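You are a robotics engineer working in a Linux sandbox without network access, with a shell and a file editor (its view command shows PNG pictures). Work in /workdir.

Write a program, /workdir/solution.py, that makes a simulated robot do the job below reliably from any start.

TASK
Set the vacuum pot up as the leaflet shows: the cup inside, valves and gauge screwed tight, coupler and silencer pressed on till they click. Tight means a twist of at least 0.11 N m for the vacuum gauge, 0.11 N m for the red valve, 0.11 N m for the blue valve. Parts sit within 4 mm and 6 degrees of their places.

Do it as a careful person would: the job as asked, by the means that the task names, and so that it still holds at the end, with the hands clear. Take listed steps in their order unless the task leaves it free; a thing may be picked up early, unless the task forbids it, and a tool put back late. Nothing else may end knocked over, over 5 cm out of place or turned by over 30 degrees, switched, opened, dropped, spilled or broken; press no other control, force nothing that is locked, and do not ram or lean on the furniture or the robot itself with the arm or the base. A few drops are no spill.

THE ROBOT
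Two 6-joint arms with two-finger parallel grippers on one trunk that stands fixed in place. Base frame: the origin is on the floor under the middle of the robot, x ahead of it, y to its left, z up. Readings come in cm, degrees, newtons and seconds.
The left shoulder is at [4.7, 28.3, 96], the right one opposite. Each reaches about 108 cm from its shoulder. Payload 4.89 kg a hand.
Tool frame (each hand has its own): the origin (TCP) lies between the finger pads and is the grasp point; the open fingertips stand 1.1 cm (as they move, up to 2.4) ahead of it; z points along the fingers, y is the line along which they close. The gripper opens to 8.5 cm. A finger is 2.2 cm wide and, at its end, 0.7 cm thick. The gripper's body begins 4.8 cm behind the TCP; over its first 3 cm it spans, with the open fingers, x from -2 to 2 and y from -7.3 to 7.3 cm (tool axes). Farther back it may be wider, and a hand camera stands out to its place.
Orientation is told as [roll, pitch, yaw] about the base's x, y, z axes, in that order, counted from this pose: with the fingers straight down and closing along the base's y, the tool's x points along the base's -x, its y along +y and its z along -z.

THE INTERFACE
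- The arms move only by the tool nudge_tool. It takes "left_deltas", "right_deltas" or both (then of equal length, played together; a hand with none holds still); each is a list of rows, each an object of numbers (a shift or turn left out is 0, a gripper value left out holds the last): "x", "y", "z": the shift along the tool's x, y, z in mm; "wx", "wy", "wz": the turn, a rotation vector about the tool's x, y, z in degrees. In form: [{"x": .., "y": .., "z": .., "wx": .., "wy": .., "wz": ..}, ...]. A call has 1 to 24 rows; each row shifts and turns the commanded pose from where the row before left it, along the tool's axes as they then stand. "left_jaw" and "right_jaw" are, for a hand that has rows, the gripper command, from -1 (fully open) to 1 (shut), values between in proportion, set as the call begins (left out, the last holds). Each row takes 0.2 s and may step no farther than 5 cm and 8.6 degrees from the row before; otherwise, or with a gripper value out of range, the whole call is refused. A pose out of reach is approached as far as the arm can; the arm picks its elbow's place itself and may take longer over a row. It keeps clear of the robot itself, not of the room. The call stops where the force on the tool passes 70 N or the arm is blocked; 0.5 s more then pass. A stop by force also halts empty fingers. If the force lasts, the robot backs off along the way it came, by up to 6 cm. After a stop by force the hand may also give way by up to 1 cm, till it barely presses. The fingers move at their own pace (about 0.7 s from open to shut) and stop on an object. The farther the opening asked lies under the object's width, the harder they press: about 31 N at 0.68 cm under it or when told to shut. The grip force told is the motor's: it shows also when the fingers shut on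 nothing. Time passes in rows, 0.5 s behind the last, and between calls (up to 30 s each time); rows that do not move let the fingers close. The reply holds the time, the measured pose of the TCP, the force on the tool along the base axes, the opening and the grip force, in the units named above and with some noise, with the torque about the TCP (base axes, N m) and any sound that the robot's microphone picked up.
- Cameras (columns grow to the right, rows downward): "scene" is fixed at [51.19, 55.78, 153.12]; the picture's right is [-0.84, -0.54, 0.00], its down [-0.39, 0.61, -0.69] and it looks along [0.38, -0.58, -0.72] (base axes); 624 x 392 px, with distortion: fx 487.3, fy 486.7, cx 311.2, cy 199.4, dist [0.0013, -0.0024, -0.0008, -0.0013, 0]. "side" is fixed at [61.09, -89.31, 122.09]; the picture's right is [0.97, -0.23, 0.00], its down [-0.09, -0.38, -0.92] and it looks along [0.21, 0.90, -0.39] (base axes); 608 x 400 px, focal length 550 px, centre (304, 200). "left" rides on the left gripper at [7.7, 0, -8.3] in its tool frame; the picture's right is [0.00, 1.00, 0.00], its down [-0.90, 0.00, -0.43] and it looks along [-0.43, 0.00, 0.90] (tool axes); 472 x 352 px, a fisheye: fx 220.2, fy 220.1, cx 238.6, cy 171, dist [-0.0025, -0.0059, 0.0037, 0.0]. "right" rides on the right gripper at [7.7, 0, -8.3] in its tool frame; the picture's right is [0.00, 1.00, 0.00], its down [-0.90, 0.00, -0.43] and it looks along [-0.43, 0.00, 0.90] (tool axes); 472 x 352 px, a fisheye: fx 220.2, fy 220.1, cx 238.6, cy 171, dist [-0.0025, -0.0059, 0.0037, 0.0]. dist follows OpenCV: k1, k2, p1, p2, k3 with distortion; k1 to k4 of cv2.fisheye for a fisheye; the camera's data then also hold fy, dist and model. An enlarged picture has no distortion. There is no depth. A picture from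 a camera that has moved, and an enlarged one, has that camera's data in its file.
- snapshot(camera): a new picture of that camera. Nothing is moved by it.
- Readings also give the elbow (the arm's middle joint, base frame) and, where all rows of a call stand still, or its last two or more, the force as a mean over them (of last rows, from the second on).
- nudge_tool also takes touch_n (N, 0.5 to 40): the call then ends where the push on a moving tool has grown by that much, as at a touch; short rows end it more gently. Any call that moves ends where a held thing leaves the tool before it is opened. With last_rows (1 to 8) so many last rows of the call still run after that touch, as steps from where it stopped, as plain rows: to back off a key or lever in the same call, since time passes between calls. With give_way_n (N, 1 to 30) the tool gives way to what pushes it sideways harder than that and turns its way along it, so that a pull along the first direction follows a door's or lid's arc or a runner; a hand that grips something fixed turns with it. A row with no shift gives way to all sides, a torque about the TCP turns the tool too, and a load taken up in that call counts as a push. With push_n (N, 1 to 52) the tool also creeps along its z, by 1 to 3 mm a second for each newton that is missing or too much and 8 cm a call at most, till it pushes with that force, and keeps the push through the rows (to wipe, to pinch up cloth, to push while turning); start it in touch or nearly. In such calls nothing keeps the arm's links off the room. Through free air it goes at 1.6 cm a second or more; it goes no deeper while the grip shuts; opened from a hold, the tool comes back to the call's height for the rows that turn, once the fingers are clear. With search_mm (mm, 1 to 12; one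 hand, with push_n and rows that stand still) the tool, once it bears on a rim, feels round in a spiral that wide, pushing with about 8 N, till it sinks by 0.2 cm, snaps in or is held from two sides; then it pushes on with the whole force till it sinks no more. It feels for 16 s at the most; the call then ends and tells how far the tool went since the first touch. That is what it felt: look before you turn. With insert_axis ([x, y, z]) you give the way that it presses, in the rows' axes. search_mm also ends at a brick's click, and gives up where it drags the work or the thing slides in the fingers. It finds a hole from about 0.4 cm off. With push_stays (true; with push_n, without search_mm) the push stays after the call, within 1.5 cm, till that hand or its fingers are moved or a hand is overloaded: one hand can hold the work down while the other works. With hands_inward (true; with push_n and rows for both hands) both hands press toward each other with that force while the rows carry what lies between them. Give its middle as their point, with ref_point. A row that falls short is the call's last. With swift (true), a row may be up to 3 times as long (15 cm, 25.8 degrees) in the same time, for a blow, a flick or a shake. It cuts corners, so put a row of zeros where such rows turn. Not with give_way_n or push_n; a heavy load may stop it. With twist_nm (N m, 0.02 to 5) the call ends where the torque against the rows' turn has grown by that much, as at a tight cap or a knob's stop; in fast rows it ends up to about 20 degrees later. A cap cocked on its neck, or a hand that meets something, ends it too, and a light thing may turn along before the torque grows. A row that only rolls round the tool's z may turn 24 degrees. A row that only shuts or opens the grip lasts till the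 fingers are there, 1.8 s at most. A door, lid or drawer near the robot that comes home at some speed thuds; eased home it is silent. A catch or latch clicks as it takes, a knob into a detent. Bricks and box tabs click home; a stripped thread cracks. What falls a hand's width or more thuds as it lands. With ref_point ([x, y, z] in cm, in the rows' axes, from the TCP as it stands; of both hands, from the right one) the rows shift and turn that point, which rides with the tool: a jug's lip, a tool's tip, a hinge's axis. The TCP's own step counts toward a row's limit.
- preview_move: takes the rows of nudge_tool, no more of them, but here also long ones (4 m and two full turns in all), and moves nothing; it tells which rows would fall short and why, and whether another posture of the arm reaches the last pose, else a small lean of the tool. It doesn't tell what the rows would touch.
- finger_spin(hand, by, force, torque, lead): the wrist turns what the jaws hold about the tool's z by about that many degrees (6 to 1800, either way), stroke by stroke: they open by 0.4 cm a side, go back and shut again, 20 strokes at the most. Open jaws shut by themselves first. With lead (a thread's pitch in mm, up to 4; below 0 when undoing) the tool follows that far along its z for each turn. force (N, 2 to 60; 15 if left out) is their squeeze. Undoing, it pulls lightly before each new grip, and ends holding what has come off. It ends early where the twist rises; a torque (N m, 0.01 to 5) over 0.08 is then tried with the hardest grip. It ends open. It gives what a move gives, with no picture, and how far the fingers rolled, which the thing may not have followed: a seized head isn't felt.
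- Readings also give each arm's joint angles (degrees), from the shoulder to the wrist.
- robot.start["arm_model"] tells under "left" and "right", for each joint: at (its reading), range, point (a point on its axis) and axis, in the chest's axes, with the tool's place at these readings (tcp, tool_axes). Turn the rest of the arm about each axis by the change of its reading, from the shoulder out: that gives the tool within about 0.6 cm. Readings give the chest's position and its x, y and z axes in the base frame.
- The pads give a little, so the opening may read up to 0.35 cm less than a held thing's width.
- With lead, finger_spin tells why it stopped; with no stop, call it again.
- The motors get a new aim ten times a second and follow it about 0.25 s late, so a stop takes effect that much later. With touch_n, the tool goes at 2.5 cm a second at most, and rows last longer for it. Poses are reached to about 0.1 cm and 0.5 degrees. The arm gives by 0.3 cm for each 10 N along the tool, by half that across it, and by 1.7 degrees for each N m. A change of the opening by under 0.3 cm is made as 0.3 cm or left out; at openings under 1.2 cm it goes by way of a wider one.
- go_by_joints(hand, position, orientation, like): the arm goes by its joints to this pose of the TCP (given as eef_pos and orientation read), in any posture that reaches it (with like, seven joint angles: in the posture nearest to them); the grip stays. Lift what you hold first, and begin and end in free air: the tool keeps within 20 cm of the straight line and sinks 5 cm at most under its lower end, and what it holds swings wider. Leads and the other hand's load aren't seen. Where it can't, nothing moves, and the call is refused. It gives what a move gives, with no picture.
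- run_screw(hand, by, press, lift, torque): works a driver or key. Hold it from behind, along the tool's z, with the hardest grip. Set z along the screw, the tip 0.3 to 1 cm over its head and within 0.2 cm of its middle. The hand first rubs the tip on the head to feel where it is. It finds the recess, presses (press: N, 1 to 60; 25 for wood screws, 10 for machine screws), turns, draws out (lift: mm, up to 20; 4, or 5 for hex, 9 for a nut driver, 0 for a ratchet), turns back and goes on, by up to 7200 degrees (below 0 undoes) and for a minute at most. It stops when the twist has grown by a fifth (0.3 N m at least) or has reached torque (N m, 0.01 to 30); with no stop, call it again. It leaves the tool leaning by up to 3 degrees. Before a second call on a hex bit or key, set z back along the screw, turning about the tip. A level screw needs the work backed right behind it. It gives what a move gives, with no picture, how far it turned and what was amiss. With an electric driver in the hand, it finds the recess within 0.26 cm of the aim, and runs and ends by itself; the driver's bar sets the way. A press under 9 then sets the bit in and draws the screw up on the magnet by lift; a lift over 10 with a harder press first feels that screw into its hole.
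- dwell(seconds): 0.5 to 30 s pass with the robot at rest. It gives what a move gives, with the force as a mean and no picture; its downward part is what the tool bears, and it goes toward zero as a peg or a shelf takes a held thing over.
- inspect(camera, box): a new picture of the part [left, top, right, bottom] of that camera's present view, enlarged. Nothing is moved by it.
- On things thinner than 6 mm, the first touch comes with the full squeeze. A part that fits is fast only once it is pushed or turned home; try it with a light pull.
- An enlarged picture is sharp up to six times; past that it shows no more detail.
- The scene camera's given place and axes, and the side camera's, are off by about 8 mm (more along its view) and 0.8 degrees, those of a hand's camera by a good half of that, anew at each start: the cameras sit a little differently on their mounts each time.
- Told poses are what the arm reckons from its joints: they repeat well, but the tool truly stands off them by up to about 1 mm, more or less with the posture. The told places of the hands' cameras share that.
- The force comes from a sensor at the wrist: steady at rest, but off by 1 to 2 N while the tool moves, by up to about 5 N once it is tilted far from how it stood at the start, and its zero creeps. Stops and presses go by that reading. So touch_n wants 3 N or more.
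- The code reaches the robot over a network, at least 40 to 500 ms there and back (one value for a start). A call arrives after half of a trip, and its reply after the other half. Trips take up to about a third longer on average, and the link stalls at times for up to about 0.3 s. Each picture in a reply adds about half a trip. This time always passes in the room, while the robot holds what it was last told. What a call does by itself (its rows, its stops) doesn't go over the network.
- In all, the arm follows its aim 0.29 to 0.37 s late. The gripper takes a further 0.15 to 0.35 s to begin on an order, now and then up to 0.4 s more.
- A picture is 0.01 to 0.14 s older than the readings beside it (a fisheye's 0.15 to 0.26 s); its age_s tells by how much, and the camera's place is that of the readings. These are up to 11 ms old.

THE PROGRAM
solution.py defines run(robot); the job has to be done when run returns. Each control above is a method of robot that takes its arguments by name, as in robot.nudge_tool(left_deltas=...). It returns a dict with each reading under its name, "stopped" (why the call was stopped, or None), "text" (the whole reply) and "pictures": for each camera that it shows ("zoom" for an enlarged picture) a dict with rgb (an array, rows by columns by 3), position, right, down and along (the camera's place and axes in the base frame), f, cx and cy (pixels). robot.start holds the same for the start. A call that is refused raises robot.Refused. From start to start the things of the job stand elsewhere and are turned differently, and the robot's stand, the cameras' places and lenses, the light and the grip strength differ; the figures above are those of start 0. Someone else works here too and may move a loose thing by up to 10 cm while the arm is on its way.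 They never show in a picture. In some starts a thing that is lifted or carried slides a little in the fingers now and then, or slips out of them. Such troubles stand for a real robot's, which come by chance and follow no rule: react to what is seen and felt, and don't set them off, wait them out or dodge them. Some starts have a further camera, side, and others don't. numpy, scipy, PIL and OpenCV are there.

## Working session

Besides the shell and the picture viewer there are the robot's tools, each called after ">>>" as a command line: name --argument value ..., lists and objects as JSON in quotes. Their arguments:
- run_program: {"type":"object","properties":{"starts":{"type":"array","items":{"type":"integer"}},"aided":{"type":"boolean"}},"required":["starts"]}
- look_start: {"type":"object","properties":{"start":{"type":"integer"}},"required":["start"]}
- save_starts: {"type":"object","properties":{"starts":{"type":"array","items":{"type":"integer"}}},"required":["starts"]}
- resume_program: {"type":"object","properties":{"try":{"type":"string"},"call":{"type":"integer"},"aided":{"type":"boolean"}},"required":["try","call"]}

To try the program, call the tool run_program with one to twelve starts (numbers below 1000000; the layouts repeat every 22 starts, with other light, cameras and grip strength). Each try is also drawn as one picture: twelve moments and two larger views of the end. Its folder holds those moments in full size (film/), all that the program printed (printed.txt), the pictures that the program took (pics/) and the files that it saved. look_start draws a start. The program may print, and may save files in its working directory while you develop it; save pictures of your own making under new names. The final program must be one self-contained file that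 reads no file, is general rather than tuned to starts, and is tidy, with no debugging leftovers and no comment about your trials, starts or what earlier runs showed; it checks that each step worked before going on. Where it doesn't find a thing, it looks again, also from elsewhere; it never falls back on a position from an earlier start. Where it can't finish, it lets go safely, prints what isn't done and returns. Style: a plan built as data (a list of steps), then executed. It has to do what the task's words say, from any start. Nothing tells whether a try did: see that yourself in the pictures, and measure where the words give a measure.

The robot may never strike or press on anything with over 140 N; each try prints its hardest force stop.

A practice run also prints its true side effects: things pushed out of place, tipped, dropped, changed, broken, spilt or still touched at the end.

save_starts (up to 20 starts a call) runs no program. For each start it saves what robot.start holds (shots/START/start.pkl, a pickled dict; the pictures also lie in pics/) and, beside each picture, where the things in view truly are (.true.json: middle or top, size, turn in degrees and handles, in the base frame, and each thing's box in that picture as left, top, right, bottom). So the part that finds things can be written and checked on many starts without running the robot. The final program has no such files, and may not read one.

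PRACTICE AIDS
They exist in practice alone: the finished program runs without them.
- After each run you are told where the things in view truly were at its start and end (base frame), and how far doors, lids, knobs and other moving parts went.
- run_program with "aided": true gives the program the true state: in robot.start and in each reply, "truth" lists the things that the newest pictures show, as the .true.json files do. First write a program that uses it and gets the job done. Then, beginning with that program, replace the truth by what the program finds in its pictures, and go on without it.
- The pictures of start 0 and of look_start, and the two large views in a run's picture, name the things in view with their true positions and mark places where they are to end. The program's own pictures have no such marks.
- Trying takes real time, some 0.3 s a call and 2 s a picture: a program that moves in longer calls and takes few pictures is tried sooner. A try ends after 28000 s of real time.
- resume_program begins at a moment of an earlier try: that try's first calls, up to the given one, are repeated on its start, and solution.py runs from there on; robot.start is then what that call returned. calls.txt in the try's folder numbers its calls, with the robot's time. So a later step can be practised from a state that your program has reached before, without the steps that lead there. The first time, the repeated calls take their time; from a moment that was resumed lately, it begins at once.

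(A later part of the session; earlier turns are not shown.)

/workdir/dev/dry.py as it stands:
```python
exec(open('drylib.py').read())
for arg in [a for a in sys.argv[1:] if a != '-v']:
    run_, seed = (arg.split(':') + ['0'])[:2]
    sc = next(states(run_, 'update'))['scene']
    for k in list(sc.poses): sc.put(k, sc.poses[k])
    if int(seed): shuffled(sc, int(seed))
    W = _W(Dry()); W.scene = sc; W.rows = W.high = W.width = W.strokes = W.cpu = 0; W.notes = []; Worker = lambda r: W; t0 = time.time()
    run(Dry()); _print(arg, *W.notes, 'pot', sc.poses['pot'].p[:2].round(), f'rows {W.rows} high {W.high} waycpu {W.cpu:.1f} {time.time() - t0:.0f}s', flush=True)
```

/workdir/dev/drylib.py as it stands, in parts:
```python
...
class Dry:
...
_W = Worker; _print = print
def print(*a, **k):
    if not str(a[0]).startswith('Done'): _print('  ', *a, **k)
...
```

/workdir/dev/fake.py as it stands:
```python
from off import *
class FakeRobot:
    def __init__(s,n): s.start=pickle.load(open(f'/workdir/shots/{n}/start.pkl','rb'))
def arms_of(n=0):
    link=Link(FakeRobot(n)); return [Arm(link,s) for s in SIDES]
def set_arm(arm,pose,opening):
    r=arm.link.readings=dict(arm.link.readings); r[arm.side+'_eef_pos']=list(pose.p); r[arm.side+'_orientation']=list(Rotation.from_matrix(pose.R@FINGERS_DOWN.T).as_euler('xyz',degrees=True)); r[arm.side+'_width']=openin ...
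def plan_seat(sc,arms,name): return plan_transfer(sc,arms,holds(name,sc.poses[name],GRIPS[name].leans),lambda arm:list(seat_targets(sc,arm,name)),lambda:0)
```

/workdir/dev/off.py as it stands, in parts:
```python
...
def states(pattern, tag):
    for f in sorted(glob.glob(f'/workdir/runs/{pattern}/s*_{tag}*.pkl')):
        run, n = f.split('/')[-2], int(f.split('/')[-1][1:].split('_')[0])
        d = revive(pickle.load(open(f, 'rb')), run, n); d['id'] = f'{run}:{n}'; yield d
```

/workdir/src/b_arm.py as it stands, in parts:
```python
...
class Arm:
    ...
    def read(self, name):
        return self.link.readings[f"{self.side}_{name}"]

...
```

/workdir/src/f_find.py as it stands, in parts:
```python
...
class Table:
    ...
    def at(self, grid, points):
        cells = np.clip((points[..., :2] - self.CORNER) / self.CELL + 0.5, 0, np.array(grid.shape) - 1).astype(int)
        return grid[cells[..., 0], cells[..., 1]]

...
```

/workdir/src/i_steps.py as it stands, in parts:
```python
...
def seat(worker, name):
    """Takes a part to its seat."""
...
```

```bash
cd /workdir; cat dev/drylib.py; ls runs/030_start68 | head -40; cat dev/lg.sh; grep -n "slipped" -B6 runs/026*/log.txt runs/029*/log.txt runs/030*/log.txt | cut -c1-220 | head -150
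```

```text
"""Dry run of the whole plan with instant, exact moves. usage: dry.py run:n[:seed] ..."""
exec(open('off.py').read()); exec(open('fake.py').read().replace('from off import *', ''))
import traceback
VERB = '-v' in sys.argv
class Dry:
    class Refused(Exception): pass
    def __init__(s): s.start = FakeRobot(0).start
def play(arm, poses, opening=None, **o):
    W.rows += len(poses)
    for a, b in zip([arm.aim] + poses, poses):
        assert np.linalg.norm(a.p - b.p) <= 5 and np.linalg.norm(turn_of(a.R.T @ b.R)) <= 8.6, 'row too long'
        if arm.slack(b) < -0.2: print('   SLACK', round(arm.slack(b), 1), [f.name for f in traceback.extract_stack()[-7:-1]])
        h = W.load(arm)
        if h and (b @ h.tool.inverse()).p[2] > 82.5: W.high += 1
    w = arm.opening if opening is None else opening
    if opening is not None and W.width and opening < W.width: w = W.width
    stop = None; end = poses[-1]; f = [x.name for x in traceback.extract_stack()[-5:-1]]
    if 'feel' in f and ('insert' in f or 'press' in f): stop = 'touch'; end = end.shifted(0.9 * UP)
    if 'feel' in f and 'set_down' in f: stop = 'touch'; end = end.shifted(3 * UP)
    set_arm(arm, end, w); r = arm.link.readings; r[arm.side + '_gripper_force'] = 30 * (opening is None or w > opening)
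    if 'twist_nm' in o:
        W.strokes += 1
        if W.strokes % 3 == 0: r[arm.side + '_moment'] = [0, 0, .3]
    elif opening: r[arm.side + '_moment'] = [0, 0, 0]
    if 'push_n' in o: arm.link.clicked = True
    return dict(stopped=stop, text='')
Arm.play = play
def examine(w, arm, name, *along):
    for arm in sorted(w.arms, key=lambda o: o is not arm):
        tools = plan_looks(w.scene, arm, name, 0)
        if tools: break
    else: raise Trouble('no look')
    for t in tools: w.travel(arm, t, FULL_OPENING)
    return w.scene.poses[name]
Worker.examine = examine; Worker.confirm = lambda *a: None; Worker.look_in_hand = lambda *a: False; Worker.survey = lambda w: w.park()
_pick = Worker.pick
def pick(w, T):
    w.width = T.hold.width; a = w.scene.poses[T.hold.name] @ T.hold.tool; b = T.target @ T.hold.tool
    w.notes.append(f'{T.hold.name[:3]}{T.arm.side[0].upper()}{T.cost:.1f}' + ('' if span(T.target.p, w.scene.seat(T.hold.name)) < 1 else '(aside)'))
    if VERB: print('  ', w.notes[-1], 'tilt %d/%d' % (between(a.axis, -UP), between(b.axis, -UP)), w.scene.poses[T.hold.name].p.round(), T.target.p.round())
    _pick(w, T)
Worker.pick = pick
_pw = plan_way
def plan_way(scene, arm, goal, load=None):
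    t = time.time(); r = _pw(scene, arm, goal, load)
    if load and goal.p[2] > arm.aim.p[2] + 5:
        low = [s for s in r if s.p[2] < arm.aim.p[2] + 3.5]
        W.notes[-1] += '(%d)' % min(scene.table.at(scene.table.to_edge, (q @ load.tool.inverse()).p) for q in r + [goal] if q.p[2] > arm.aim.p[2] + 5); W.cpu = max(W.cpu, time.time() - t)
        if VERB: print('     way', arm.aim.p.round(), *[s.p.round() for s in r], '%.1fs' % (time.time() - t))
    return r
_ps = plan_slide
def plan_slide(*a):
    t = time.time(); r = _ps(*a); W.width = r.hold.width; W.notes.append(f'[{r.hold.name} {r.shift[:2].round()} {r.blocked or ""} {time.time() - t:.0f}s]'); return r
def wrapstep(f, width):
    def g(w, name): w.width = width(name); return f(w, name)
    return g
PLAN[:] = [replace(s, actions=tuple({look_round: lambda *a: None, tighten: wrapstep(tighten, lambda n: TURNING_GRIPS[n][0]), press: wrapstep(press, lambda n: 0)}.get(a, a) for a in s.actions)) for s in PLAN]
_W = Worker; _print = print
def print(*a, **k):
    if not str(a[0]).startswith('Done'): _print('  ', *a, **k)
def shuffled(sc, seed):
    rng = np.random.default_rng(seed)
    if seed % 2:
        mirror = lambda p: Pose([p.p[0], -p.p[1], p.p[2]], turn(UP * -2 * bearing(p.axis if p.axis[2] < .9 else p.R[:, 0])) @ p.R)
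        sc.poses = {k: mirror(p) for k, p in sc.poses.items()}
        for k, v in vars(sc.table).items():
            if k not in ('height', 'points'): setattr(sc.table, k, v[:, ::-1])
    for name in ('gauge', 'red valve', 'blue valve', 'silencer', 'coupler', 'lid'):
        p = sc.poses[name]; m = p(SHAPES[name].middle)
        for _ in range(20):
            R = turn(UP * rng.uniform(0, 360)); q = Pose(m + R @ (p.p - m), R @ p.R)
            if gap(q(SHAPES[name].hull), sc.solids(name)).min() > 0.4: sc.poses[name] = q; break
calls.txt
film
film.png
log.txt
pics
printed.txt
s042_plan.pkl
s042_update.pkl
s047_examinepot.pkl
s051_examinecup.pkl
s051_plan.pkl
s061_inhand.pkl
s072_examinecup.pkl
s072_plan.pkl
s078_examinepot.pkl
s082_examinegas.pkl
s082_plan.pkl
s092_inhand.pkl
s102_examinegas.pkl
s102_plan.pkl
s107_examinegas.pkl
s111_examinelid.pkl
s111_plan.pkl
s121_inhand.pkl
s133_examinegas.pkl
s133_examinelid.pkl
s137_examinelid.pkl
s151_examinelid.pkl
s151_plan.pkl
s156_examinelid.pkl
s160_examinered.pkl
s160_plan.pkl
s172_inhand.pkl
s185_examinelid.pkl
s185_examinered.pkl
s253_examinelid.pkl
s253_examinered.pkl
s253_plan.pkl
s258_examinelid.pkl
s262_examineblu.pkl
#!/bin/bash
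# lg.sh run from to
awk -v a=$2 -v b=$3 '/^  \[/{n=substr($1,2,length($1)-2)+0} n>=a && n<=b' /workdir/runs/$1*/log.txt | sed 's/nudge_ deltas=//; s/\.0\b//g' | cut -c1-${4:-250}
runs/026_start45/log.txt-161-CONFIRM red valve [74.89 22.07 75.1 ] t90 v167
runs/026_start45/log.txt-162-  [168] 397.5 L nudge_ left=3 [74.17, 19.63, 78.86] [0.1, 35.6, -108.5] F [-1.4, 0.1, 0.5] M [-0.05, -0.18, -0.11] w 4.04 0.1 | 
runs/026_start45/log.txt-163-  [169] 399.9 L nudge_ left=8 touch_n=5 [74.61, 21.03, 76.82] [0.1, 35.6, -108.5] F [-0.8, 0.5, 0.2] M [-0.07, -0.12, -0.08] w 4.04 0.1 | 
runs/026_start45/log.txt-164-  [170] 401.5 L nudge_ left=1 jaw=1.0 [74.63, 20.99, 76.91] [-0.5, 35.6, -108.8] F [-1.4, 0.0, 0.6] M [-0.05, -0.18, -0.13] w 2.81 39.3 | 
runs/026_start45/log.txt-165-  [171] 402.7 L nudge_ left=2 [74.63, 20.99, 76.91] [-0.5, 35.6, -108.8] F [-1.1, 0.3, 0.1] M [-0.04, -0.17, -0.12] w 2.81 38.4 | 
runs/026_start45/log.txt-166-  [172] 404.4 L nudge_ left=5 [74.6, 21.0, 79.39] [-0.5, 35.6, -108.8] F [-1.2, 0.2, -0.3] M [0.0, -0.18, -0.12] w 0.0 25.9 | stopped in row 5 (left hand): the held thing left the tool; the c
runs/026_start45/log.txt:167:TROUBLE the red valve slipped out of the fingers @ check_load<move<pick<seat<run<run
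runs/026_start45/log.txt:168:PRINT Trouble with the red valve tight on the red stud: the red valve slipped out of the fingers. (call 172, cpu 110)
--
runs/026_start45/log.txt-323-CONFIRM red valve [75.46 21.62 75.05] t90 v344
runs/026_start45/log.txt-324-  [345] 813.9 L nudge_ left=3 [74.68, 19.15, 78.91] [0.2, -35.1, 70.8] F [-0.7, 1.5, 0.5] M [-0.21, -0.12, -0.14] w 4.0 0.0 | 
runs/026_start45/log.txt-325-  [346] 816.3 L nudge_ left=8 touch_n=5 [75.19, 20.62, 76.79] [-0.5, -35.5, 71.2] F [-0.8, 1.6, 0.1] M [-0.19, -0.11, -0.14] w 4.0 0.1 | 
runs/026_start45/log.txt-326-  [347] 817.9 L nudge_ left=1 jaw=1.0 [75.18, 20.61, 76.78] [-0.5, -35.5, 71.2] F [-0.9, 1.5, 0.3] M [-0.21, -0.12, -0.15] w 2.83 39.5 | 
runs/026_start45/log.txt-327-  [348] 819.1 L nudge_ left=2 [75.18, 20.61, 76.78] [-0.5, -35.5, 71.2] F [-0.6, 1.6, 0.2] M [-0.22, -0.09, -0.13] w 2.83 38.6 | 
runs/026_start45/log.txt-328-  [349] 820.9 L nudge_ left=5 [75.19, 20.63, 79.29] [-0.5, -35.5, 71.2] F [-0.4, 2.0, -0.9] M [-0.17, -0.11, -0.14] w 0.0 30.2 | stopped in row 5 (left hand): the held thing left the tool; th
runs/026_start45/log.txt:329:TROUBLE the red valve slipped out of the fingers @ check_load<move<pick<seat<run<run
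runs/026_start45/log.txt:330:PRINT Trouble with the red valve tight on the red stud: the red valve slipped out of the fingers. (call 349, cpu 213)
--
runs/026_start47/log.txt-141-  [147] 345.3 R nudge_ right=3 [86.24, -29.16, 80.51] [0.0, 0.1, 14.8] F [-0.2, 0.6, -0.2] M [-0.08, -0.03, 0.0] w 3.64 0.0 | 
runs/026_start47/log.txt-142-  [148] 347.8 R nudge_ right=8 touch_n=5 [86.34, -29.21, 77.91] [0.1, -0.3, 15.3] F [-0.3, 0.5, -0.2] M [-0.05, -0.04, 0.0] w 3.64 0.0 | 
runs/026_start47/log.txt-143-  [149] 349.4 R nudge_ right=1 jaw=1.0 [86.34, -29.21, 77.92] [0.1, -0.3, 15.3] F [-0.5, -0.2, 0.4] M [0.12, -0.11, -0.01] w 2.36 37.5 | 
runs/026_start47/log.txt-144-  [150] 350.8 R nudge_ right=2 [86.33, -29.21, 77.92] [0.1, -0.3, 15.3] F [-0.1, -0.5, 0.3] M [0.1, -0.08, -0.01] w 2.36 37.6 | 
runs/026_start47/log.txt-145-  [151] 352.7 R nudge_ right=5 [86.32, -29.23, 80.35] [0.1, -0.3, 15.3] F [0.4, 0.1, -3.9] M [0.01, 0.05, -0.01] w 2.36 38.1 | 
runs/026_start47/log.txt-146-  [152] 356.8 R nudge_ right=24 [80.34, -24.35, 85.81] [0.2, -0.6, -74.7] F [0.2, 0.2, -0.4] M [-0.02, 0.02, 0.0] w 0.0 27.3 | stopped in row 15 (right hand): the held thing left the tool; th
runs/026_start47/log.txt:147:TROUBLE the lid slipped out of the fingers @ check_load<move<travel<insert<<genexpr><seat
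runs/026_start47/log.txt:148:PRINT Trouble with the lid in the gasket: the lid slipped out of the fingers. (call 152, cpu 95)
--
runs/026_start53/log.txt-343-CONFIRM gauge [70.01 13.17 77.58] t0 v356
runs/026_start53/log.txt-344-  [357] 939.6 L nudge_ left=3 [69.97, 13.15, 82.82] [0.0, 0.0, -15.0] F [0.0, -0.1, -0.3] M [0.05, -0.01, 0.0] w 6.25 0.0 | 
runs/026_start53/log.txt-345-  [358] 942.2 L nudge_ left=8 touch_n=5 [70.01, 13.14, 80.21] [0.0, 0.0, -15.0] F [-0.3, 0.3, 0.3] M [-0.04, -0.07, 0.0] w 6.25 0.0 | 
runs/026_start53/log.txt-346-  [359] 944.4 L nudge_ left=1 jaw=1.0 [70.01, 13.13, 80.24] [0.1, 0.0, -15.0] F [-0.2, 0.2, 0.2] M [0.0, -0.04, 0.01] w 4.95 43.1 | 
runs/026_start53/log.txt-347-  [360] 945.8 L nudge_ left=2 [70.01, 13.14, 80.24] [0.1, 0.0, -15.0] F [0.1, 0.3, 0.3] M [-0.02, 0.01, 0.0] w 4.95 43.8 | 
runs/026_start53/log.txt-348-  [361] 947.6 L nudge_ left=5 [69.98, 13.15, 82.72] [0.1, -0.1, -15.0] F [-0.3, 0.5, -0.6] M [-0.08, -0.05, -0.01] w 3.25 1.8 | stopped in row 5 (left hand): the held thing left the tool; the
runs/026_start53/log.txt:349:TROUBLE the gauge slipped out of the fingers @ check_load<move<pick<seat<run<run
runs/026_start53/log.txt:350:PRINT Trouble with the gauge tight on the black stud: the gauge slipped out of the fingers. (call 361, cpu 154)
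--
runs/026_start54/log.txt-160-  [165] 400.9 L nudge_ left=3 [72.65, 18.19, 78.84] [-0.2, 34.7, -132.3] F [-1.2, -0.4, -1.8] M [0.08, -0.33, -0.03] w 4.06 0.0 | 
runs/026_start54/log.txt-161-  [166] 403.4 L nudge_ left=8 touch_n=5 [73.62, 19.21, 76.83] [-0.2, 34.7, -132.7] F [-0.7, -0.7, -2.0] M [0.14, -0.29, 0.03] w 4.06 0.0 | 
runs/026_start54/log.txt-162-  [167] 405.1 L nudge_ left=1 jaw=1.0 [73.62, 19.2, 76.81] [-0.2, 34.7, -132.7] F [-0.7, -0.8, -1.6] M [0.12, -0.25, 0.02] w 2.85 37.1 | 
runs/026_start54/log.txt-163-  [168] 406.4 L nudge_ left=2 [73.62, 19.2, 76.81] [-0.2, 34.7, -132.7] F [-0.8, -0.5, -1.8] M [0.1, -0.28, 0.0] w 2.85 36.9 | 
runs/026_start54/log.txt-164-  [169] 408.3 L nudge_ left=5 [73.58, 19.23, 79.28] [-0.2, 34.7, -132.7] F [-0.8, -0.7, -3.0] M [0.14, -0.28, -0.01] w 2.85 37.0 | 
runs/026_start54/log.txt-165-  [170] 411.3 L nudge_ left=24 [78.74, 16.99, 91.18] [12.3, 33.6, -116.3] F [-1.2, -0.7, -2.0] M [0.16, -0.35, -0.01] w 0.0 25.2 | heard: thud / stopped in row 9 (left hand): the held thing l
runs/026_start54/log.txt:166:TROUBLE the red valve slipped out of the fingers @ check_load<move<travel<insert<<genexpr><seat
runs/026_start54/log.txt:167:PRINT Trouble with the red valve tight on the red stud: the red valve slipped out of the fingers. (call 170, cpu 101)
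--
runs/029_start51/log.txt-412-  [427] 1227.2 R nudge_ right=3 [69.85, -20.52, 79.63] [0.1, 4.6, 63.0] F [0.6, -0.1, -0.1] M [0.05, 0.1, 0.02] w 3.28 0.1 | 
runs/029_start51/log.txt-413-  [428] 1229.7 R nudge_ right=8 touch_n=5 [69.74, -20.68, 77.15] [0.1, 4.6, 63.0] F [0.4, 0.7, 0.5] M [-0.05, 0.09, 0.02] w 3.28 0.1 | 
runs/029_start51/log.txt-414-  [429] 1231.5 R nudge_ right=1 jaw=1.0 [69.74, -20.68, 77.16] [0.1, 4.6, 63.0] F [0.7, 0.6, 0.8] M [-0.03, 0.13, 0.02] w 2.0 37.7 | 
runs/029_start51/log.txt-415-  [430] 1232.8 R nudge_ right=2 [69.74, -20.68, 77.16] [0.1, 4.6, 63.0] F [0.5, 0.2, 0.7] M [0.01, 0.1, 0.02] w 2.0 37.9 | 
runs/029_start51/log.txt-416-  [431] 1234.7 R nudge_ right=5 [69.75, -20.7, 79.68] [0.1, 4.6, 63.0] F [0.4, -0.3, -1.0] M [0.1, 0.07, 0.01] w 2.0 37.7 | 
runs/029_start51/log.txt-417-  [432] 1237.1 R nudge_ right=24 [83.29, -16.98, 79.73] [0.0, 4.9, 43.0] F [1.0, -0.6, 0.2] M [0.14, 0.14, 0.01] w 0.0 30.5 | stopped in row 8 (right hand): the held thing left the tool; the 
runs/029_start51/log.txt:418:TROUBLE the coupler slipped out of the fingers @ check_load<move<travel<insert<<genexpr><seat
runs/029_start51/log.txt:419:PRINT Trouble with the coupler clicked onto the red valve: the coupler slipped out of the fingers. (call 432, cpu 249)
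--
runs/029_start51/log.txt-446-  [468] 1336.6 R nudge_ right=8 touch_n=5 [80.79, -21.97, 77.0] [-0.3, 12.5, -118.2] F [-0.1, -0.2, 0.9] M [0.02, 0.04, 0.03] w 2.44 0.2 | 
runs/029_start51/log.txt-447-  [469] 1338.3 R nudge_ right=1 jaw=1.0 [80.78, -21.97, 77.04] [0.1, 12.1, -118.2] F [0.2, -0.4, 2.2] M [0.0, 0.09, 0.03] w 1.8 37.0 | 
runs/029_start51/log.txt-448-  [470] 1339.6 R nudge_ right=2 [80.78, -21.97, 77.04] [0.1, 12.1, -118.2] F [0.0, 0.1, 2.1] M [-0.04, 0.06, 0.02] w 1.8 38.2 | 
runs/029_start51/log.txt-449-  [471] 1341.5 R nudge_ right=5 [80.75, -21.97, 79.47] [0.1, 12.1, -118.2] F [0.8, -0.2, -1.0] M [0.06, 0.14, 0.02] w 1.8 38.2 | 
runs/029_start51/log.txt-450-  [472] 1347.6 R nudge_ right=24 [83.09, 12.35, 93.37] [19.5, 19.6, -82.0] F [0.9, -0.7, 0.4] M [0.04, 0.22, 0.1] w 1.76 37.7 | 
runs/029_start51/log.txt-451-  [473] 1350.1 R nudge_ right=22 [82.62, 19.7, 93.4] [52.2, -13.0, -33.2] F [0.8, -1.4, 1.1] M [0.01, 0.29, 0.2] w 0.0 30.5 | stopped in row 9 (right hand): the held thing left the tool; the 
runs/029_start51/log.txt:452:TROUBLE the silencer slipped out of the fingers @ check_load<move<travel<insert<<genexpr><seat
runs/029_start51/log.txt:453:PRINT Trouble with the silencer clicked onto the blue valve: the silencer slipped out of the fingers. (call 473, cpu 287)
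--
runs/029_start51/log.txt-476-CONFIRM coupler [ 81.93 -17.86  75.  ] t91 v504
runs/029_start51/log.txt-477-  [505] 1446.7 L nudge_ left=3 [80.86, -17.16, 79.57] [-15.2, 5.8, 45.3] F [0.8, -1.4, 0.1] M [0.23, 0.1, 0.0] w 3.28 0.1 | 
runs/029_start51/log.txt-478-  [506] 1449.3 L nudge_ left=8 touch_n=5 [81.14, -17.83, 77.18] [-14.9, 6.2, 45.3] F [0.5, -1.1, 0.3] M [0.18, 0.08, 0.01] w 3.28 0.1 | 
runs/029_start51/log.txt-479-  [507] 1451.2 L nudge_ left=1 jaw=1.0 [81.14, -17.83, 77.22] [-15.0, 6.2, 45.3] F [0.4, -1.3, 0.5] M [0.21, 0.07, 0.03] w 2.0 37.8 | 
runs/029_start51/log.txt-480-  [508] 1452.6 L nudge_ left=2 [81.15, -17.83, 77.22] [-15.0, 6.2, 45.3] F [0.6, -1.3, 0.2] M [0.19, 0.09, 0.01] w 2.0 37.8 | 
runs/029_start51/log.txt-481-  [509] 1454.1 L nudge_ left=5 [81.15, -17.84, 79.76] [-15.0, 6.2, 45.3] F [0.3, -0.7, -0.2] M [0.11, 0.02, -0.01] w 0.0 30.5 | stopped in row 5 (left hand): the held thing left the tool; the
runs/029_start51/log.txt:482:TROUBLE the coupler slipped out of the fingers @ check_load<move<pick<seat<run<run
runs/029_start51/log.txt:483:PRINT Trouble with the coupler clicked onto the red valve: the coupler slipped out of the fingers. (call 509, cpu 347)
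--
runs/030_start70/log.txt-165-  [170] 417.5 R nudge_ right=3 [66.69, -34.39, 79.24] [0.2, 15.2, -138.9] F [0.7, 0.4, 1.6] M [-0.09, 0.11, 0.01] w 4.1 0.1 | 
runs/030_start70/log.txt-166-  [171] 419.9 R nudge_ right=8 touch_n=5 [67.26, -33.77, 76.72] [0.1, 15.1, -139.3] F [1.0, 0.1, 1.3] M [-0.02, 0.15, -0.02] w 4.1 0.0 | 
runs/030_start70/log.txt-167-  [172] 421.2 R nudge_ right=1 jaw=1.0 [67.26, -33.77, 76.74] [0.1, 15.1, -139.3] F [0.9, 0.0, 1.7] M [-0.01, 0.12, -0.01] w 2.85 31.4 | 
runs/030_start70/log.txt-168-  [173] 422.3 R nudge_ right=2 [67.25, -33.77, 76.74] [0.1, 15.1, -139.3] F [0.7, 0.0, 1.9] M [-0.02, 0.09, -0.02] w 2.85 31.9 | 
runs/030_start70/log.txt-169-  [174] 424.1 R nudge_ right=5 [67.22, -33.77, 79.25] [0.1, 15.1, -139.3] F [0.9, 0.0, 0.0] M [0.02, 0.12, 0.0] w 2.85 31.6 | 
runs/030_start70/log.txt-170-  [175] 426.1 R nudge_ right=24 [72.74, -20.0, 80.17] [0.1, 14.9, -139.3] F [0.9, -0.3, 1.0] M [0.04, 0.12, 0.0] w 0.0 20.6 | stopped in row 6 (right hand): the held thing left the tool; the 
runs/030_start70/log.txt:171:TROUBLE the red valve slipped out of the fingers @ check_load<move<travel<insert<<genexpr><seat
runs/030_start70/log.txt:172:PRINT Trouble with the red valve tight on the red stud: the red valve slipped out of the fingers. (call 175, cpu 158)
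--
runs/030_start70/log.txt-557-  [583] 1457.0 R nudge_ right=3 [78.08, -13.46, 79.27] [0.2, 14.1, -38.1] F [1.0, 1.2, -0.3] M [-0.17, 0.14, 0.05] w 2.96 0.1 | 
runs/030_start70/log.txt-558-  [584] 1459.2 R nudge_ right=7 touch_n=5 [77.63, -13.03, 76.88] [-0.2, 13.8, -38.7] F [1.1, 1.7, -0.4] M [-0.23, 0.17, 0.09] w 2.96 0.1 | 
runs/030_start70/log.txt-559-  [585] 1460.7 R nudge_ right=1 jaw=1.0 [77.63, -13.04, 76.89] [-0.2, 13.8, -38.7] F [0.9, 1.6, -0.2] M [-0.23, 0.16, 0.08] w 1.79 32.1 | 
runs/030_start70/log.txt-560-  [586] 1461.8 R nudge_ right=2 [77.63, -13.04, 76.89] [-0.2, 13.8, -38.7] F [1.1, 1.4, -0.3] M [-0.21, 0.17, 0.07] w 1.79 31.9 | 
runs/030_start70/log.txt-561-  [587] 1463.5 R nudge_ right=5 [77.62, -13.05, 79.42] [-0.2, 13.8, -38.7] F [0.9, 1.4, -1.8] M [-0.16, 0.16, 0.04] w 1.79 31.9 | 
runs/030_start70/log.txt-562-  [588] 1466.8 R nudge_ right=24 [80.22, 1.69, 91.25] [-0.1, 13.7, -38.7] F [1.4, 1.2, -1.3] M [-0.15, 0.23, 0.04] w 0.0 26.1 | stopped in row 12 (right hand): the held thing left the tool; t
runs/030_start70/log.txt:563:TROUBLE the silencer slipped out of the fingers @ check_load<move<travel<insert<<genexpr><seat
runs/030_start70/log.txt:564:PRINT Trouble with the silencer clicked onto the blue valve: the silencer slipped out of the fingers. (call 588, cpu 410)
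--
runs/030_start74/log.txt-406-CONFIRM coupler [81.31 10.51 75.01] t91 v420
runs/030_start74/log.txt-407-  [421] 1123.5 L nudge_ left=3 [81.07, 8.68, 79.03] [-0.2, 36.3, -98.0] F [-0.2, -0.1, 0.1] M [0.03, 0.02, -0.02] w 3.21 0.1 | 
runs/030_start74/log.txt-408-  [422] 1125.9 L nudge_ left=8 touch_n=5 [81.26, 10.15, 77.02] [0.1, 35.9, -97.8] F [-0.7, 0.2, 0.3] M [-0.02, -0.05, -0.08] w 3.21 0.0 | 
runs/030_start74/log.txt-409-  [423] 1127.5 L nudge_ left=1 jaw=1.0 [81.26, 10.14, 77.02] [0.1, 35.9, -97.8] F [-0.5, -0.1, 0.2] M [0.0, -0.03, -0.06] w 2.0 39.5 | 
runs/030_start74/log.txt-410-  [424] 1128.6 L nudge_ left=2 [81.26, 10.14, 77.02] [0.1, 35.9, -97.8] F [-0.6, 0.2, 0.3] M [-0.02, -0.04, -0.06] w 2.0 39.9 | 
runs/030_start74/log.txt-411-  [425] 1130.0 L nudge_ left=5 [81.25, 10.14, 79.48] [0.1, 35.9, -97.8] F [-0.6, 0.5, -0.3] M [0.0, -0.05, -0.07] w 0.0 31.2 | stopped in row 5 (left hand): the held thing left the tool; the 
runs/030_start74/log.txt:412:TROUBLE the coupler slipped out of the fingers @ check_load<move<pick<seat<run<run
runs/030_start74/log.txt:413:PRINT Trouble with the coupler clicked onto the red valve: the coupler slipped out of the fingers. (call 425, cpu 298)
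--
runs/030_start74/log.txt-438-  [458] 1215.2 R nudge_ right=3 [79.35, -20.31, 79.44] [-0.2, 12.7, 68.7] F [-1.0, -0.5, 0.0] M [0.09, -0.15, 0.05] w 2.97 0.1 | 
runs/030_start74/log.txt-439-  [459] 1217.5 R nudge_ right=8 touch_n=5 [79.14, -20.86, 76.97] [0.2, 12.3, 68.8] F [-0.9, -0.6, 0.0] M [0.12, -0.17, 0.04] w 2.97 0.0 | 
runs/030_start74/log.txt-440-  [460] 1219.1 R nudge_ right=1 jaw=1.0 [79.14, -20.86, 76.96] [0.2, 12.3, 68.8] F [-0.5, -0.7, 0.0] M [0.15, -0.09, 0.03] w 1.81 39.9 | 
runs/030_start74/log.txt-441-  [461] 1220.2 R nudge_ right=2 [79.14, -20.86, 76.97] [0.1, 12.3, 68.8] F [-0.6, -0.6, 0.2] M [0.15, -0.11, 0.02] w 1.81 39.7 | 
runs/030_start74/log.txt-442-  [462] 1222.0 R nudge_ right=5 [79.14, -20.85, 79.46] [0.1, 12.3, 68.8] F [-1.5, -1.0, -1.7] M [0.15, -0.2, 0.03] w 1.81 39.9 | 
runs/030_start74/log.txt-443-  [463] 1224.2 R nudge_ right=24 [82.67, -7.44, 79.44] [0.2, 12.4, 49.3] F [-1.5, -1.1, 0.4] M [0.18, -0.23, 0.04] w 0.0 31.9 | stopped in row 6 (right hand): the held thing left the tool; th
runs/030_start74/log.txt:444:TROUBLE the silencer slipped out of the fingers @ check_load<move<travel<insert<<genexpr><seat
runs/030_start74/log.txt:445:PRINT Trouble with the silencer clicked onto the blue valve: the silencer slipped out of the fingers. (call 463, cpu 341)
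--
runs/030_start81/log.txt-106-CONFIRM lid [ 96.69 -26.76  75.8 ] t0 v111
runs/030_start81/log.txt-107-  [112] 256.8 R nudge_ right=3 [95.37, -25.43, 80.35] [-0.3, -24.3, -45.0] F [-0.1, 0.3, -1.3] M [-0.05, -0.07, -0.04] w 3.6 0.1 | 
runs/030_start81/log.txt-108-  [113] 259.0 R nudge_ right=7 touch_n=5 [95.95, -26.15, 78.17] [0.2, -24.1, -45.3] F [0.5, -0.7, -1.3] M [0.04, 0.04, -0.01] w 3.6 0.0 | 
runs/030_start81/log.txt-109-  [114] 260.6 R nudge_ right=1 jaw=1.0 [96.06, -26.19, 78.19] [0.2, -24.1, -45.3] F [-0.9, -1.3, -1.0] M [0.18, -0.17, 0.08] w 2.41 37.8 | 
runs/030_start81/log.txt-110-  [115] 261.8 R nudge_ right=2 [96.06, -26.19, 78.19] [0.2, -24.1, -45.3] F [0.1, -1.0, -0.6] M [0.11, 0.09, -0.03] w 2.41 37.7 | 
runs/030_start81/log.txt-111-  [116] 263.4 R nudge_ right=5 [96.01, -26.16, 80.7] [0.2, -24.1, -45.3] F [0.3, -0.5, -1.2] M [0.04, 0.01, -0.01] w 0.0 28.5 | stopped in row 5 (right hand): the held thing left the tool; th
runs/030_start81/log.txt:112:TROUBLE the lid slipped out of the fingers @ check_load<move<pick<seat<run<run
runs/030_start81/log.txt:113:PRINT Trouble with the lid in the gasket: the lid slipped out of the fingers. (call 116, cpu 138)
```

```bash
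cd /workdir/dev; cat off.py; grep -n "gauge" ../runs/030_start68/log.txt | cut -c1-200 | head -20; cat > p112.py <<'E'
exec(open('drylib.py').read())
for d in states('030_start68','plan'):
    if d['name']=='gauge' and 'gauge' not in d['mounted']:
        sc=d['scene']; print(d['id'],{k:v.p.round(1).tolist() for k,v in sc.poses.items()})
        W=_W(Dry()); W.scene=sc; W.rows=W.high=W.width=W.strokes=W.cpu=0; W.notes=[]
        for a in W.arms: set_arm(a,a.parking,8.5)
        print('edge',sc.table.at(sc.table.to_edge,sc.poses['gauge'].p))
        seat(W,'gauge'); print(W.notes)
E
OMP_NUM_THREADS=1 python p112.py -v
```

```text
import glob, sys
exec(''.join(open(f).read() for f in sorted(glob.glob('/workdir/src/[a-y]_*.py'))))
import pickle, time
np.set_printoptions(suppress=True, linewidth=200, precision=3)
def load(f, mount=None):
    d = pickle.load(open(f, 'rb'))
    if 'png' in d['pic']: d['pic']['rgb'] = cv2.imdecode(d['pic']['png'], 1)
    v = View(d['pic'], d['side'], Pose(*d['tool']), d['opening'], d['mount'] if mount is None else mount, d.get('cast', np.zeros(3))); v.d = d; v.name = f.split('/')[-1][:-4]
    return v
def ring(c, r, n=60, a0=0, a1=360):
    a = np.radians(a0 + (np.arange(n) + .5) * (a1 - a0) / n)
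    return np.array(c) + r * np.stack([np.cos(a), np.sin(a), 0 * a], 1), np.stack([-np.sin(a), np.cos(a), 0 * a], 1)
def img(v, pts=(), gain=1.4, sc=1.0, col=(255, 255, 0), label=None):
    im = cv2.resize(np.clip(v.rgb * gain, 0, 255).astype(np.uint8), None, fx=sc, fy=sc, interpolation=cv2.INTER_CUBIC if sc > 1 else cv2.INTER_AREA)
    for P in pts:
        for p in (v.project(P) + .5) * sc - .5: cv2.circle(im, tuple(np.round(np.clip(p, -1e3, 1e4) * 16).astype(int)), 12, col, -1, cv2.LINE_AA, 4)
    cv2.putText(im, label or getattr(v, 'name', ''), (3, 12), 0, .42, (255, 255, 255))
    return im
def sheet(ims, out='/tmp/a.png', cols=3):
    h = max(i.shape[0] for i in ims); w = max(i.shape[1] for i in ims); rows = -(-len(ims) // cols)
    S = np.zeros((rows * h, cols * w, 3), np.uint8)
    for k, i in enumerate(ims): S[(k // cols) * h:(k // cols) * h + i.shape[0], (k % cols) * w:(k % cols) * w + i.shape[1]] = i
    cv2.imwrite(out, S[:, :, ::-1])
def plane(v, O, U, W, ru, rw, px, step=.5, gain=1.4):
    a = np.arange(ru[0], ru[1], px); b = np.arange(rw[0], rw[1], px)
    im = np.clip(sample(v.rgb, v.project(np.array(O, float) + a[None, :, None] * np.array(U) + b[:, None, None] * np.array(W))) * gain, 0, 255).astype(np.uint8); ov = im.copy()
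    for a in np.arange(np.ceil(ru[0] / step) * step, ru[1], step):
        x = int(round((a - ru[0]) / px)); cv2.line(ov, (x, 0), (x, im.shape[0]), (255, 255, 0), 1); cv2.putText(im, '%g' % round(a, 2), (x + 2, 10), 0, .35, (255, 255, 0))
    for a in np.arange(np.ceil(rw[0] / step) * step, rw[1], step):
        y = int(round((a - rw[0]) / px)); cv2.line(ov, (0, y), (im.shape[1], y), (255, 255, 0), 1); cv2.putText(im, '%g' % round(a, 2), (0, y - 2), 0, .35, (255, 255, 0))
    return cv2.addWeighted(im, .78, ov, .22, 0)
def runviews(n, pat='*'): return [load(f) for f in sorted(glob.glob(f'/workdir/runs/{n}*/v*{pat}.pkl'))]

NAMES = {'pot': 'vacuum pot', 'gasket': 'gasket', 'lid': 'pot lid', 'cup': 'silicone cup', 'gauge': 'vacuum gauge', 'red valve': 'red valve', 'blue valve': 'blue valve', 'silencer': 'silencer', 'coupler': 'hose coupler', 'board': 'fittings board'}
def views(n, run='006'):
    vs = runviews(f'{run}_start{n}'); m = {v.d['side']: v.d['mount'] for v in vs}
    for v in vs: v.remount(m[v.d['side']])
    if run == '006':
        for side in m:
            c = colour_cast([v for v in vs if v.d['side'] == side and v.name.endswith('sur')][1])
            for v in vs:
                if v.d['side'] == side: v.tints -= np.float32(c); v.cast = c
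    return vs
def drawn(v, shape, pose, others=(), crop=None, **kw):
    pts, _ = visible_edges(shape, pose, v, list(others) + [(fingers(round(v.opening, 1)), v.tool @ FINGER_FRAME)])
    return img(v, [pose(pts)] if len(pts) else [], **kw)
def boxmid(name, pose):
    h = SHAPES[name].hull; return pose((h.min(0) + h.max(0)) / 2)
def drawn(v, shape, pose, others=(), **kw):
    e = Fit(shape, pose, [v], list(others), np.ones(6)).cues()[1]
    return img(v, [pose(e[0][1])] if e else [], **kw)
def V(run, name): return load(glob.glob(f'/workdir/runs/{run}*/{name}.pkl')[0]) if '_' in run else None
def state(run, n, tag=''):
    d = pickle.load(open(sorted(glob.glob(f'/workdir/runs/{run}/s{n:03d}_{tag}*.pkl'))[0], 'rb'))
    return revive(d, run, n)
def revive(d, run, n):
    ups = [f for f in sorted(glob.glob(f'/workdir/runs/{run}/s*_update.pkl')) if int(f.split('/')[-1][1:].split('_')[0]) <= n]
    t = Table.__new__(Table); t.__dict__.update(pickle.load(open(ups[-1], 'rb'))['table']); t.__dict__.setdefault("fringe", t.out_of_bounds & False)
    sc = Scene(t); sc.poses = {k: Pose(*v) for k, v in d['poses'].items()}; sc.mounted = d['mounted']; sc.home = d['home']
    d['scene'] = sc; d['V'] = [load(f'/workdir/runs/{run}/{v}.pkl') for v in d.get('views', [])]
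    for k in ('guess', 'found'):
        if k in d: d[k] = Pose(*d[k])
    return d
def states(pattern, tag):
    for f in sorted(glob.glob(f'/workdir/runs/{pattern}/s*_{tag}*.pkl')):
        run, n = f.split('/')[-2], int(f.split('/')[-1][1:].split('_')[0])
        d = revive(pickle.load(open(f, 'rb')), run, n); d['id'] = f'{run}:{n}'; yield d
31:SEARCH gauge [ 74.5  -36.45  76.66] t0 0.80+0.61 5s
430:PLAN gauge right cost 0.02 chord 1.8 w 5.0 open 6.2 tilt 0/0 roll -6/5 slack 23.1/4.7 room 0.57/2.01 [0.   0.   5.42] to [ 89.17 -20.8   84.85] 2s
436:EXAMINE gauge [ 74.49 -36.33  76.84] t0 0.73+0.97 moved 0.21 v442 v444
437:PLAN gauge right cost 0.02 chord 1.8 w 5.0 open 6.2 tilt 0/0 roll -6/5 slack 23.1/4.7 room 0.57/2.01 [0.   0.   5.42] to [ 89.16 -20.8   84.85] 1s
440:CONFIRM gauge [ 74.44 -36.3   76.67] t0 v447
448:INHAND 0.0 before gauge [ 89.19 -20.88  90.2 ] t0 | after gauge [ 89.19 -20.88  90.2 ] t0 v455
458:EXAMINE gauge [ 89.1  -20.77  87.75] t0 0.70+0.94 moved 0.19 v464 v467
569:PRINT The gauge took a twist of 0.32 N m. (call 577, cpu 236)
576:EXAMINE gauge [ 89.17 -20.75  87.46] t1 0.70+0.92 moved 0.12 v583 v586
577:PRINT Done: the gauge tight on the black stud. (call 586, cpu 245)
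   030_start68:436 {'pot': [86.6, -24.6, 73.9], 'gasket': [86.6, -24.5, 81.7], 'lid': [86.7, -24.6, 82.8], 'board': [70.4, -17.0, 73.9], 'cup': [86.7, -24.7, 74.8], 'gauge': [74.5, -36.5, 73.9], 'red valve': [88.8, -28.6, 84.5], 'blue valve': [82.2, -24.3, 84.5], 'silencer': [64.6, 3.0, 75.0], 'coupler': [76.7, -16.7, 75.0]}
   edge 9.5
      gauR0.0 tilt 0/0 [ 75. -36.  74.] [ 89. -21.  85.]
        way [ 75. -36.  82.] [ 73. -34.  82.] [ 73. -34.  82.] [ 73. -34.  97.] [ 89. -21.  97.] [ 89. -21.  93.] 0.8s
   ['gauR0.0(11)']
   030_start68:444 {'pot': [86.6, -24.6, 73.9], 'gasket': [86.6, -24.5, 81.7], 'lid': [86.7, -24.6, 82.8], 'board': [70.4, -17.0, 73.9], 'cup': [86.6, -24.7, 74.8], 'gauge': [74.5, -36.3, 73.9], 'red valve': [88.8, -28.6, 84.5], 'blue valve': [82.2, -24.3, 84.5], 'silencer': [64.6, 3.0, 75.0], 'coupler': [76.7, -16.7, 75.0]}
   edge 9.5
      gauR0.0 tilt 0/0 [ 74. -36.  74.] [ 89. -21.  85.]
        way [ 74. -36.  82.] [ 73. -33.  82.] [ 73. -33.  82.] [ 73. -33.  97.] [ 89. -21.  97.] [ 89. -21.  93.] 0.7s
   ['gauR0.0(11)']
```

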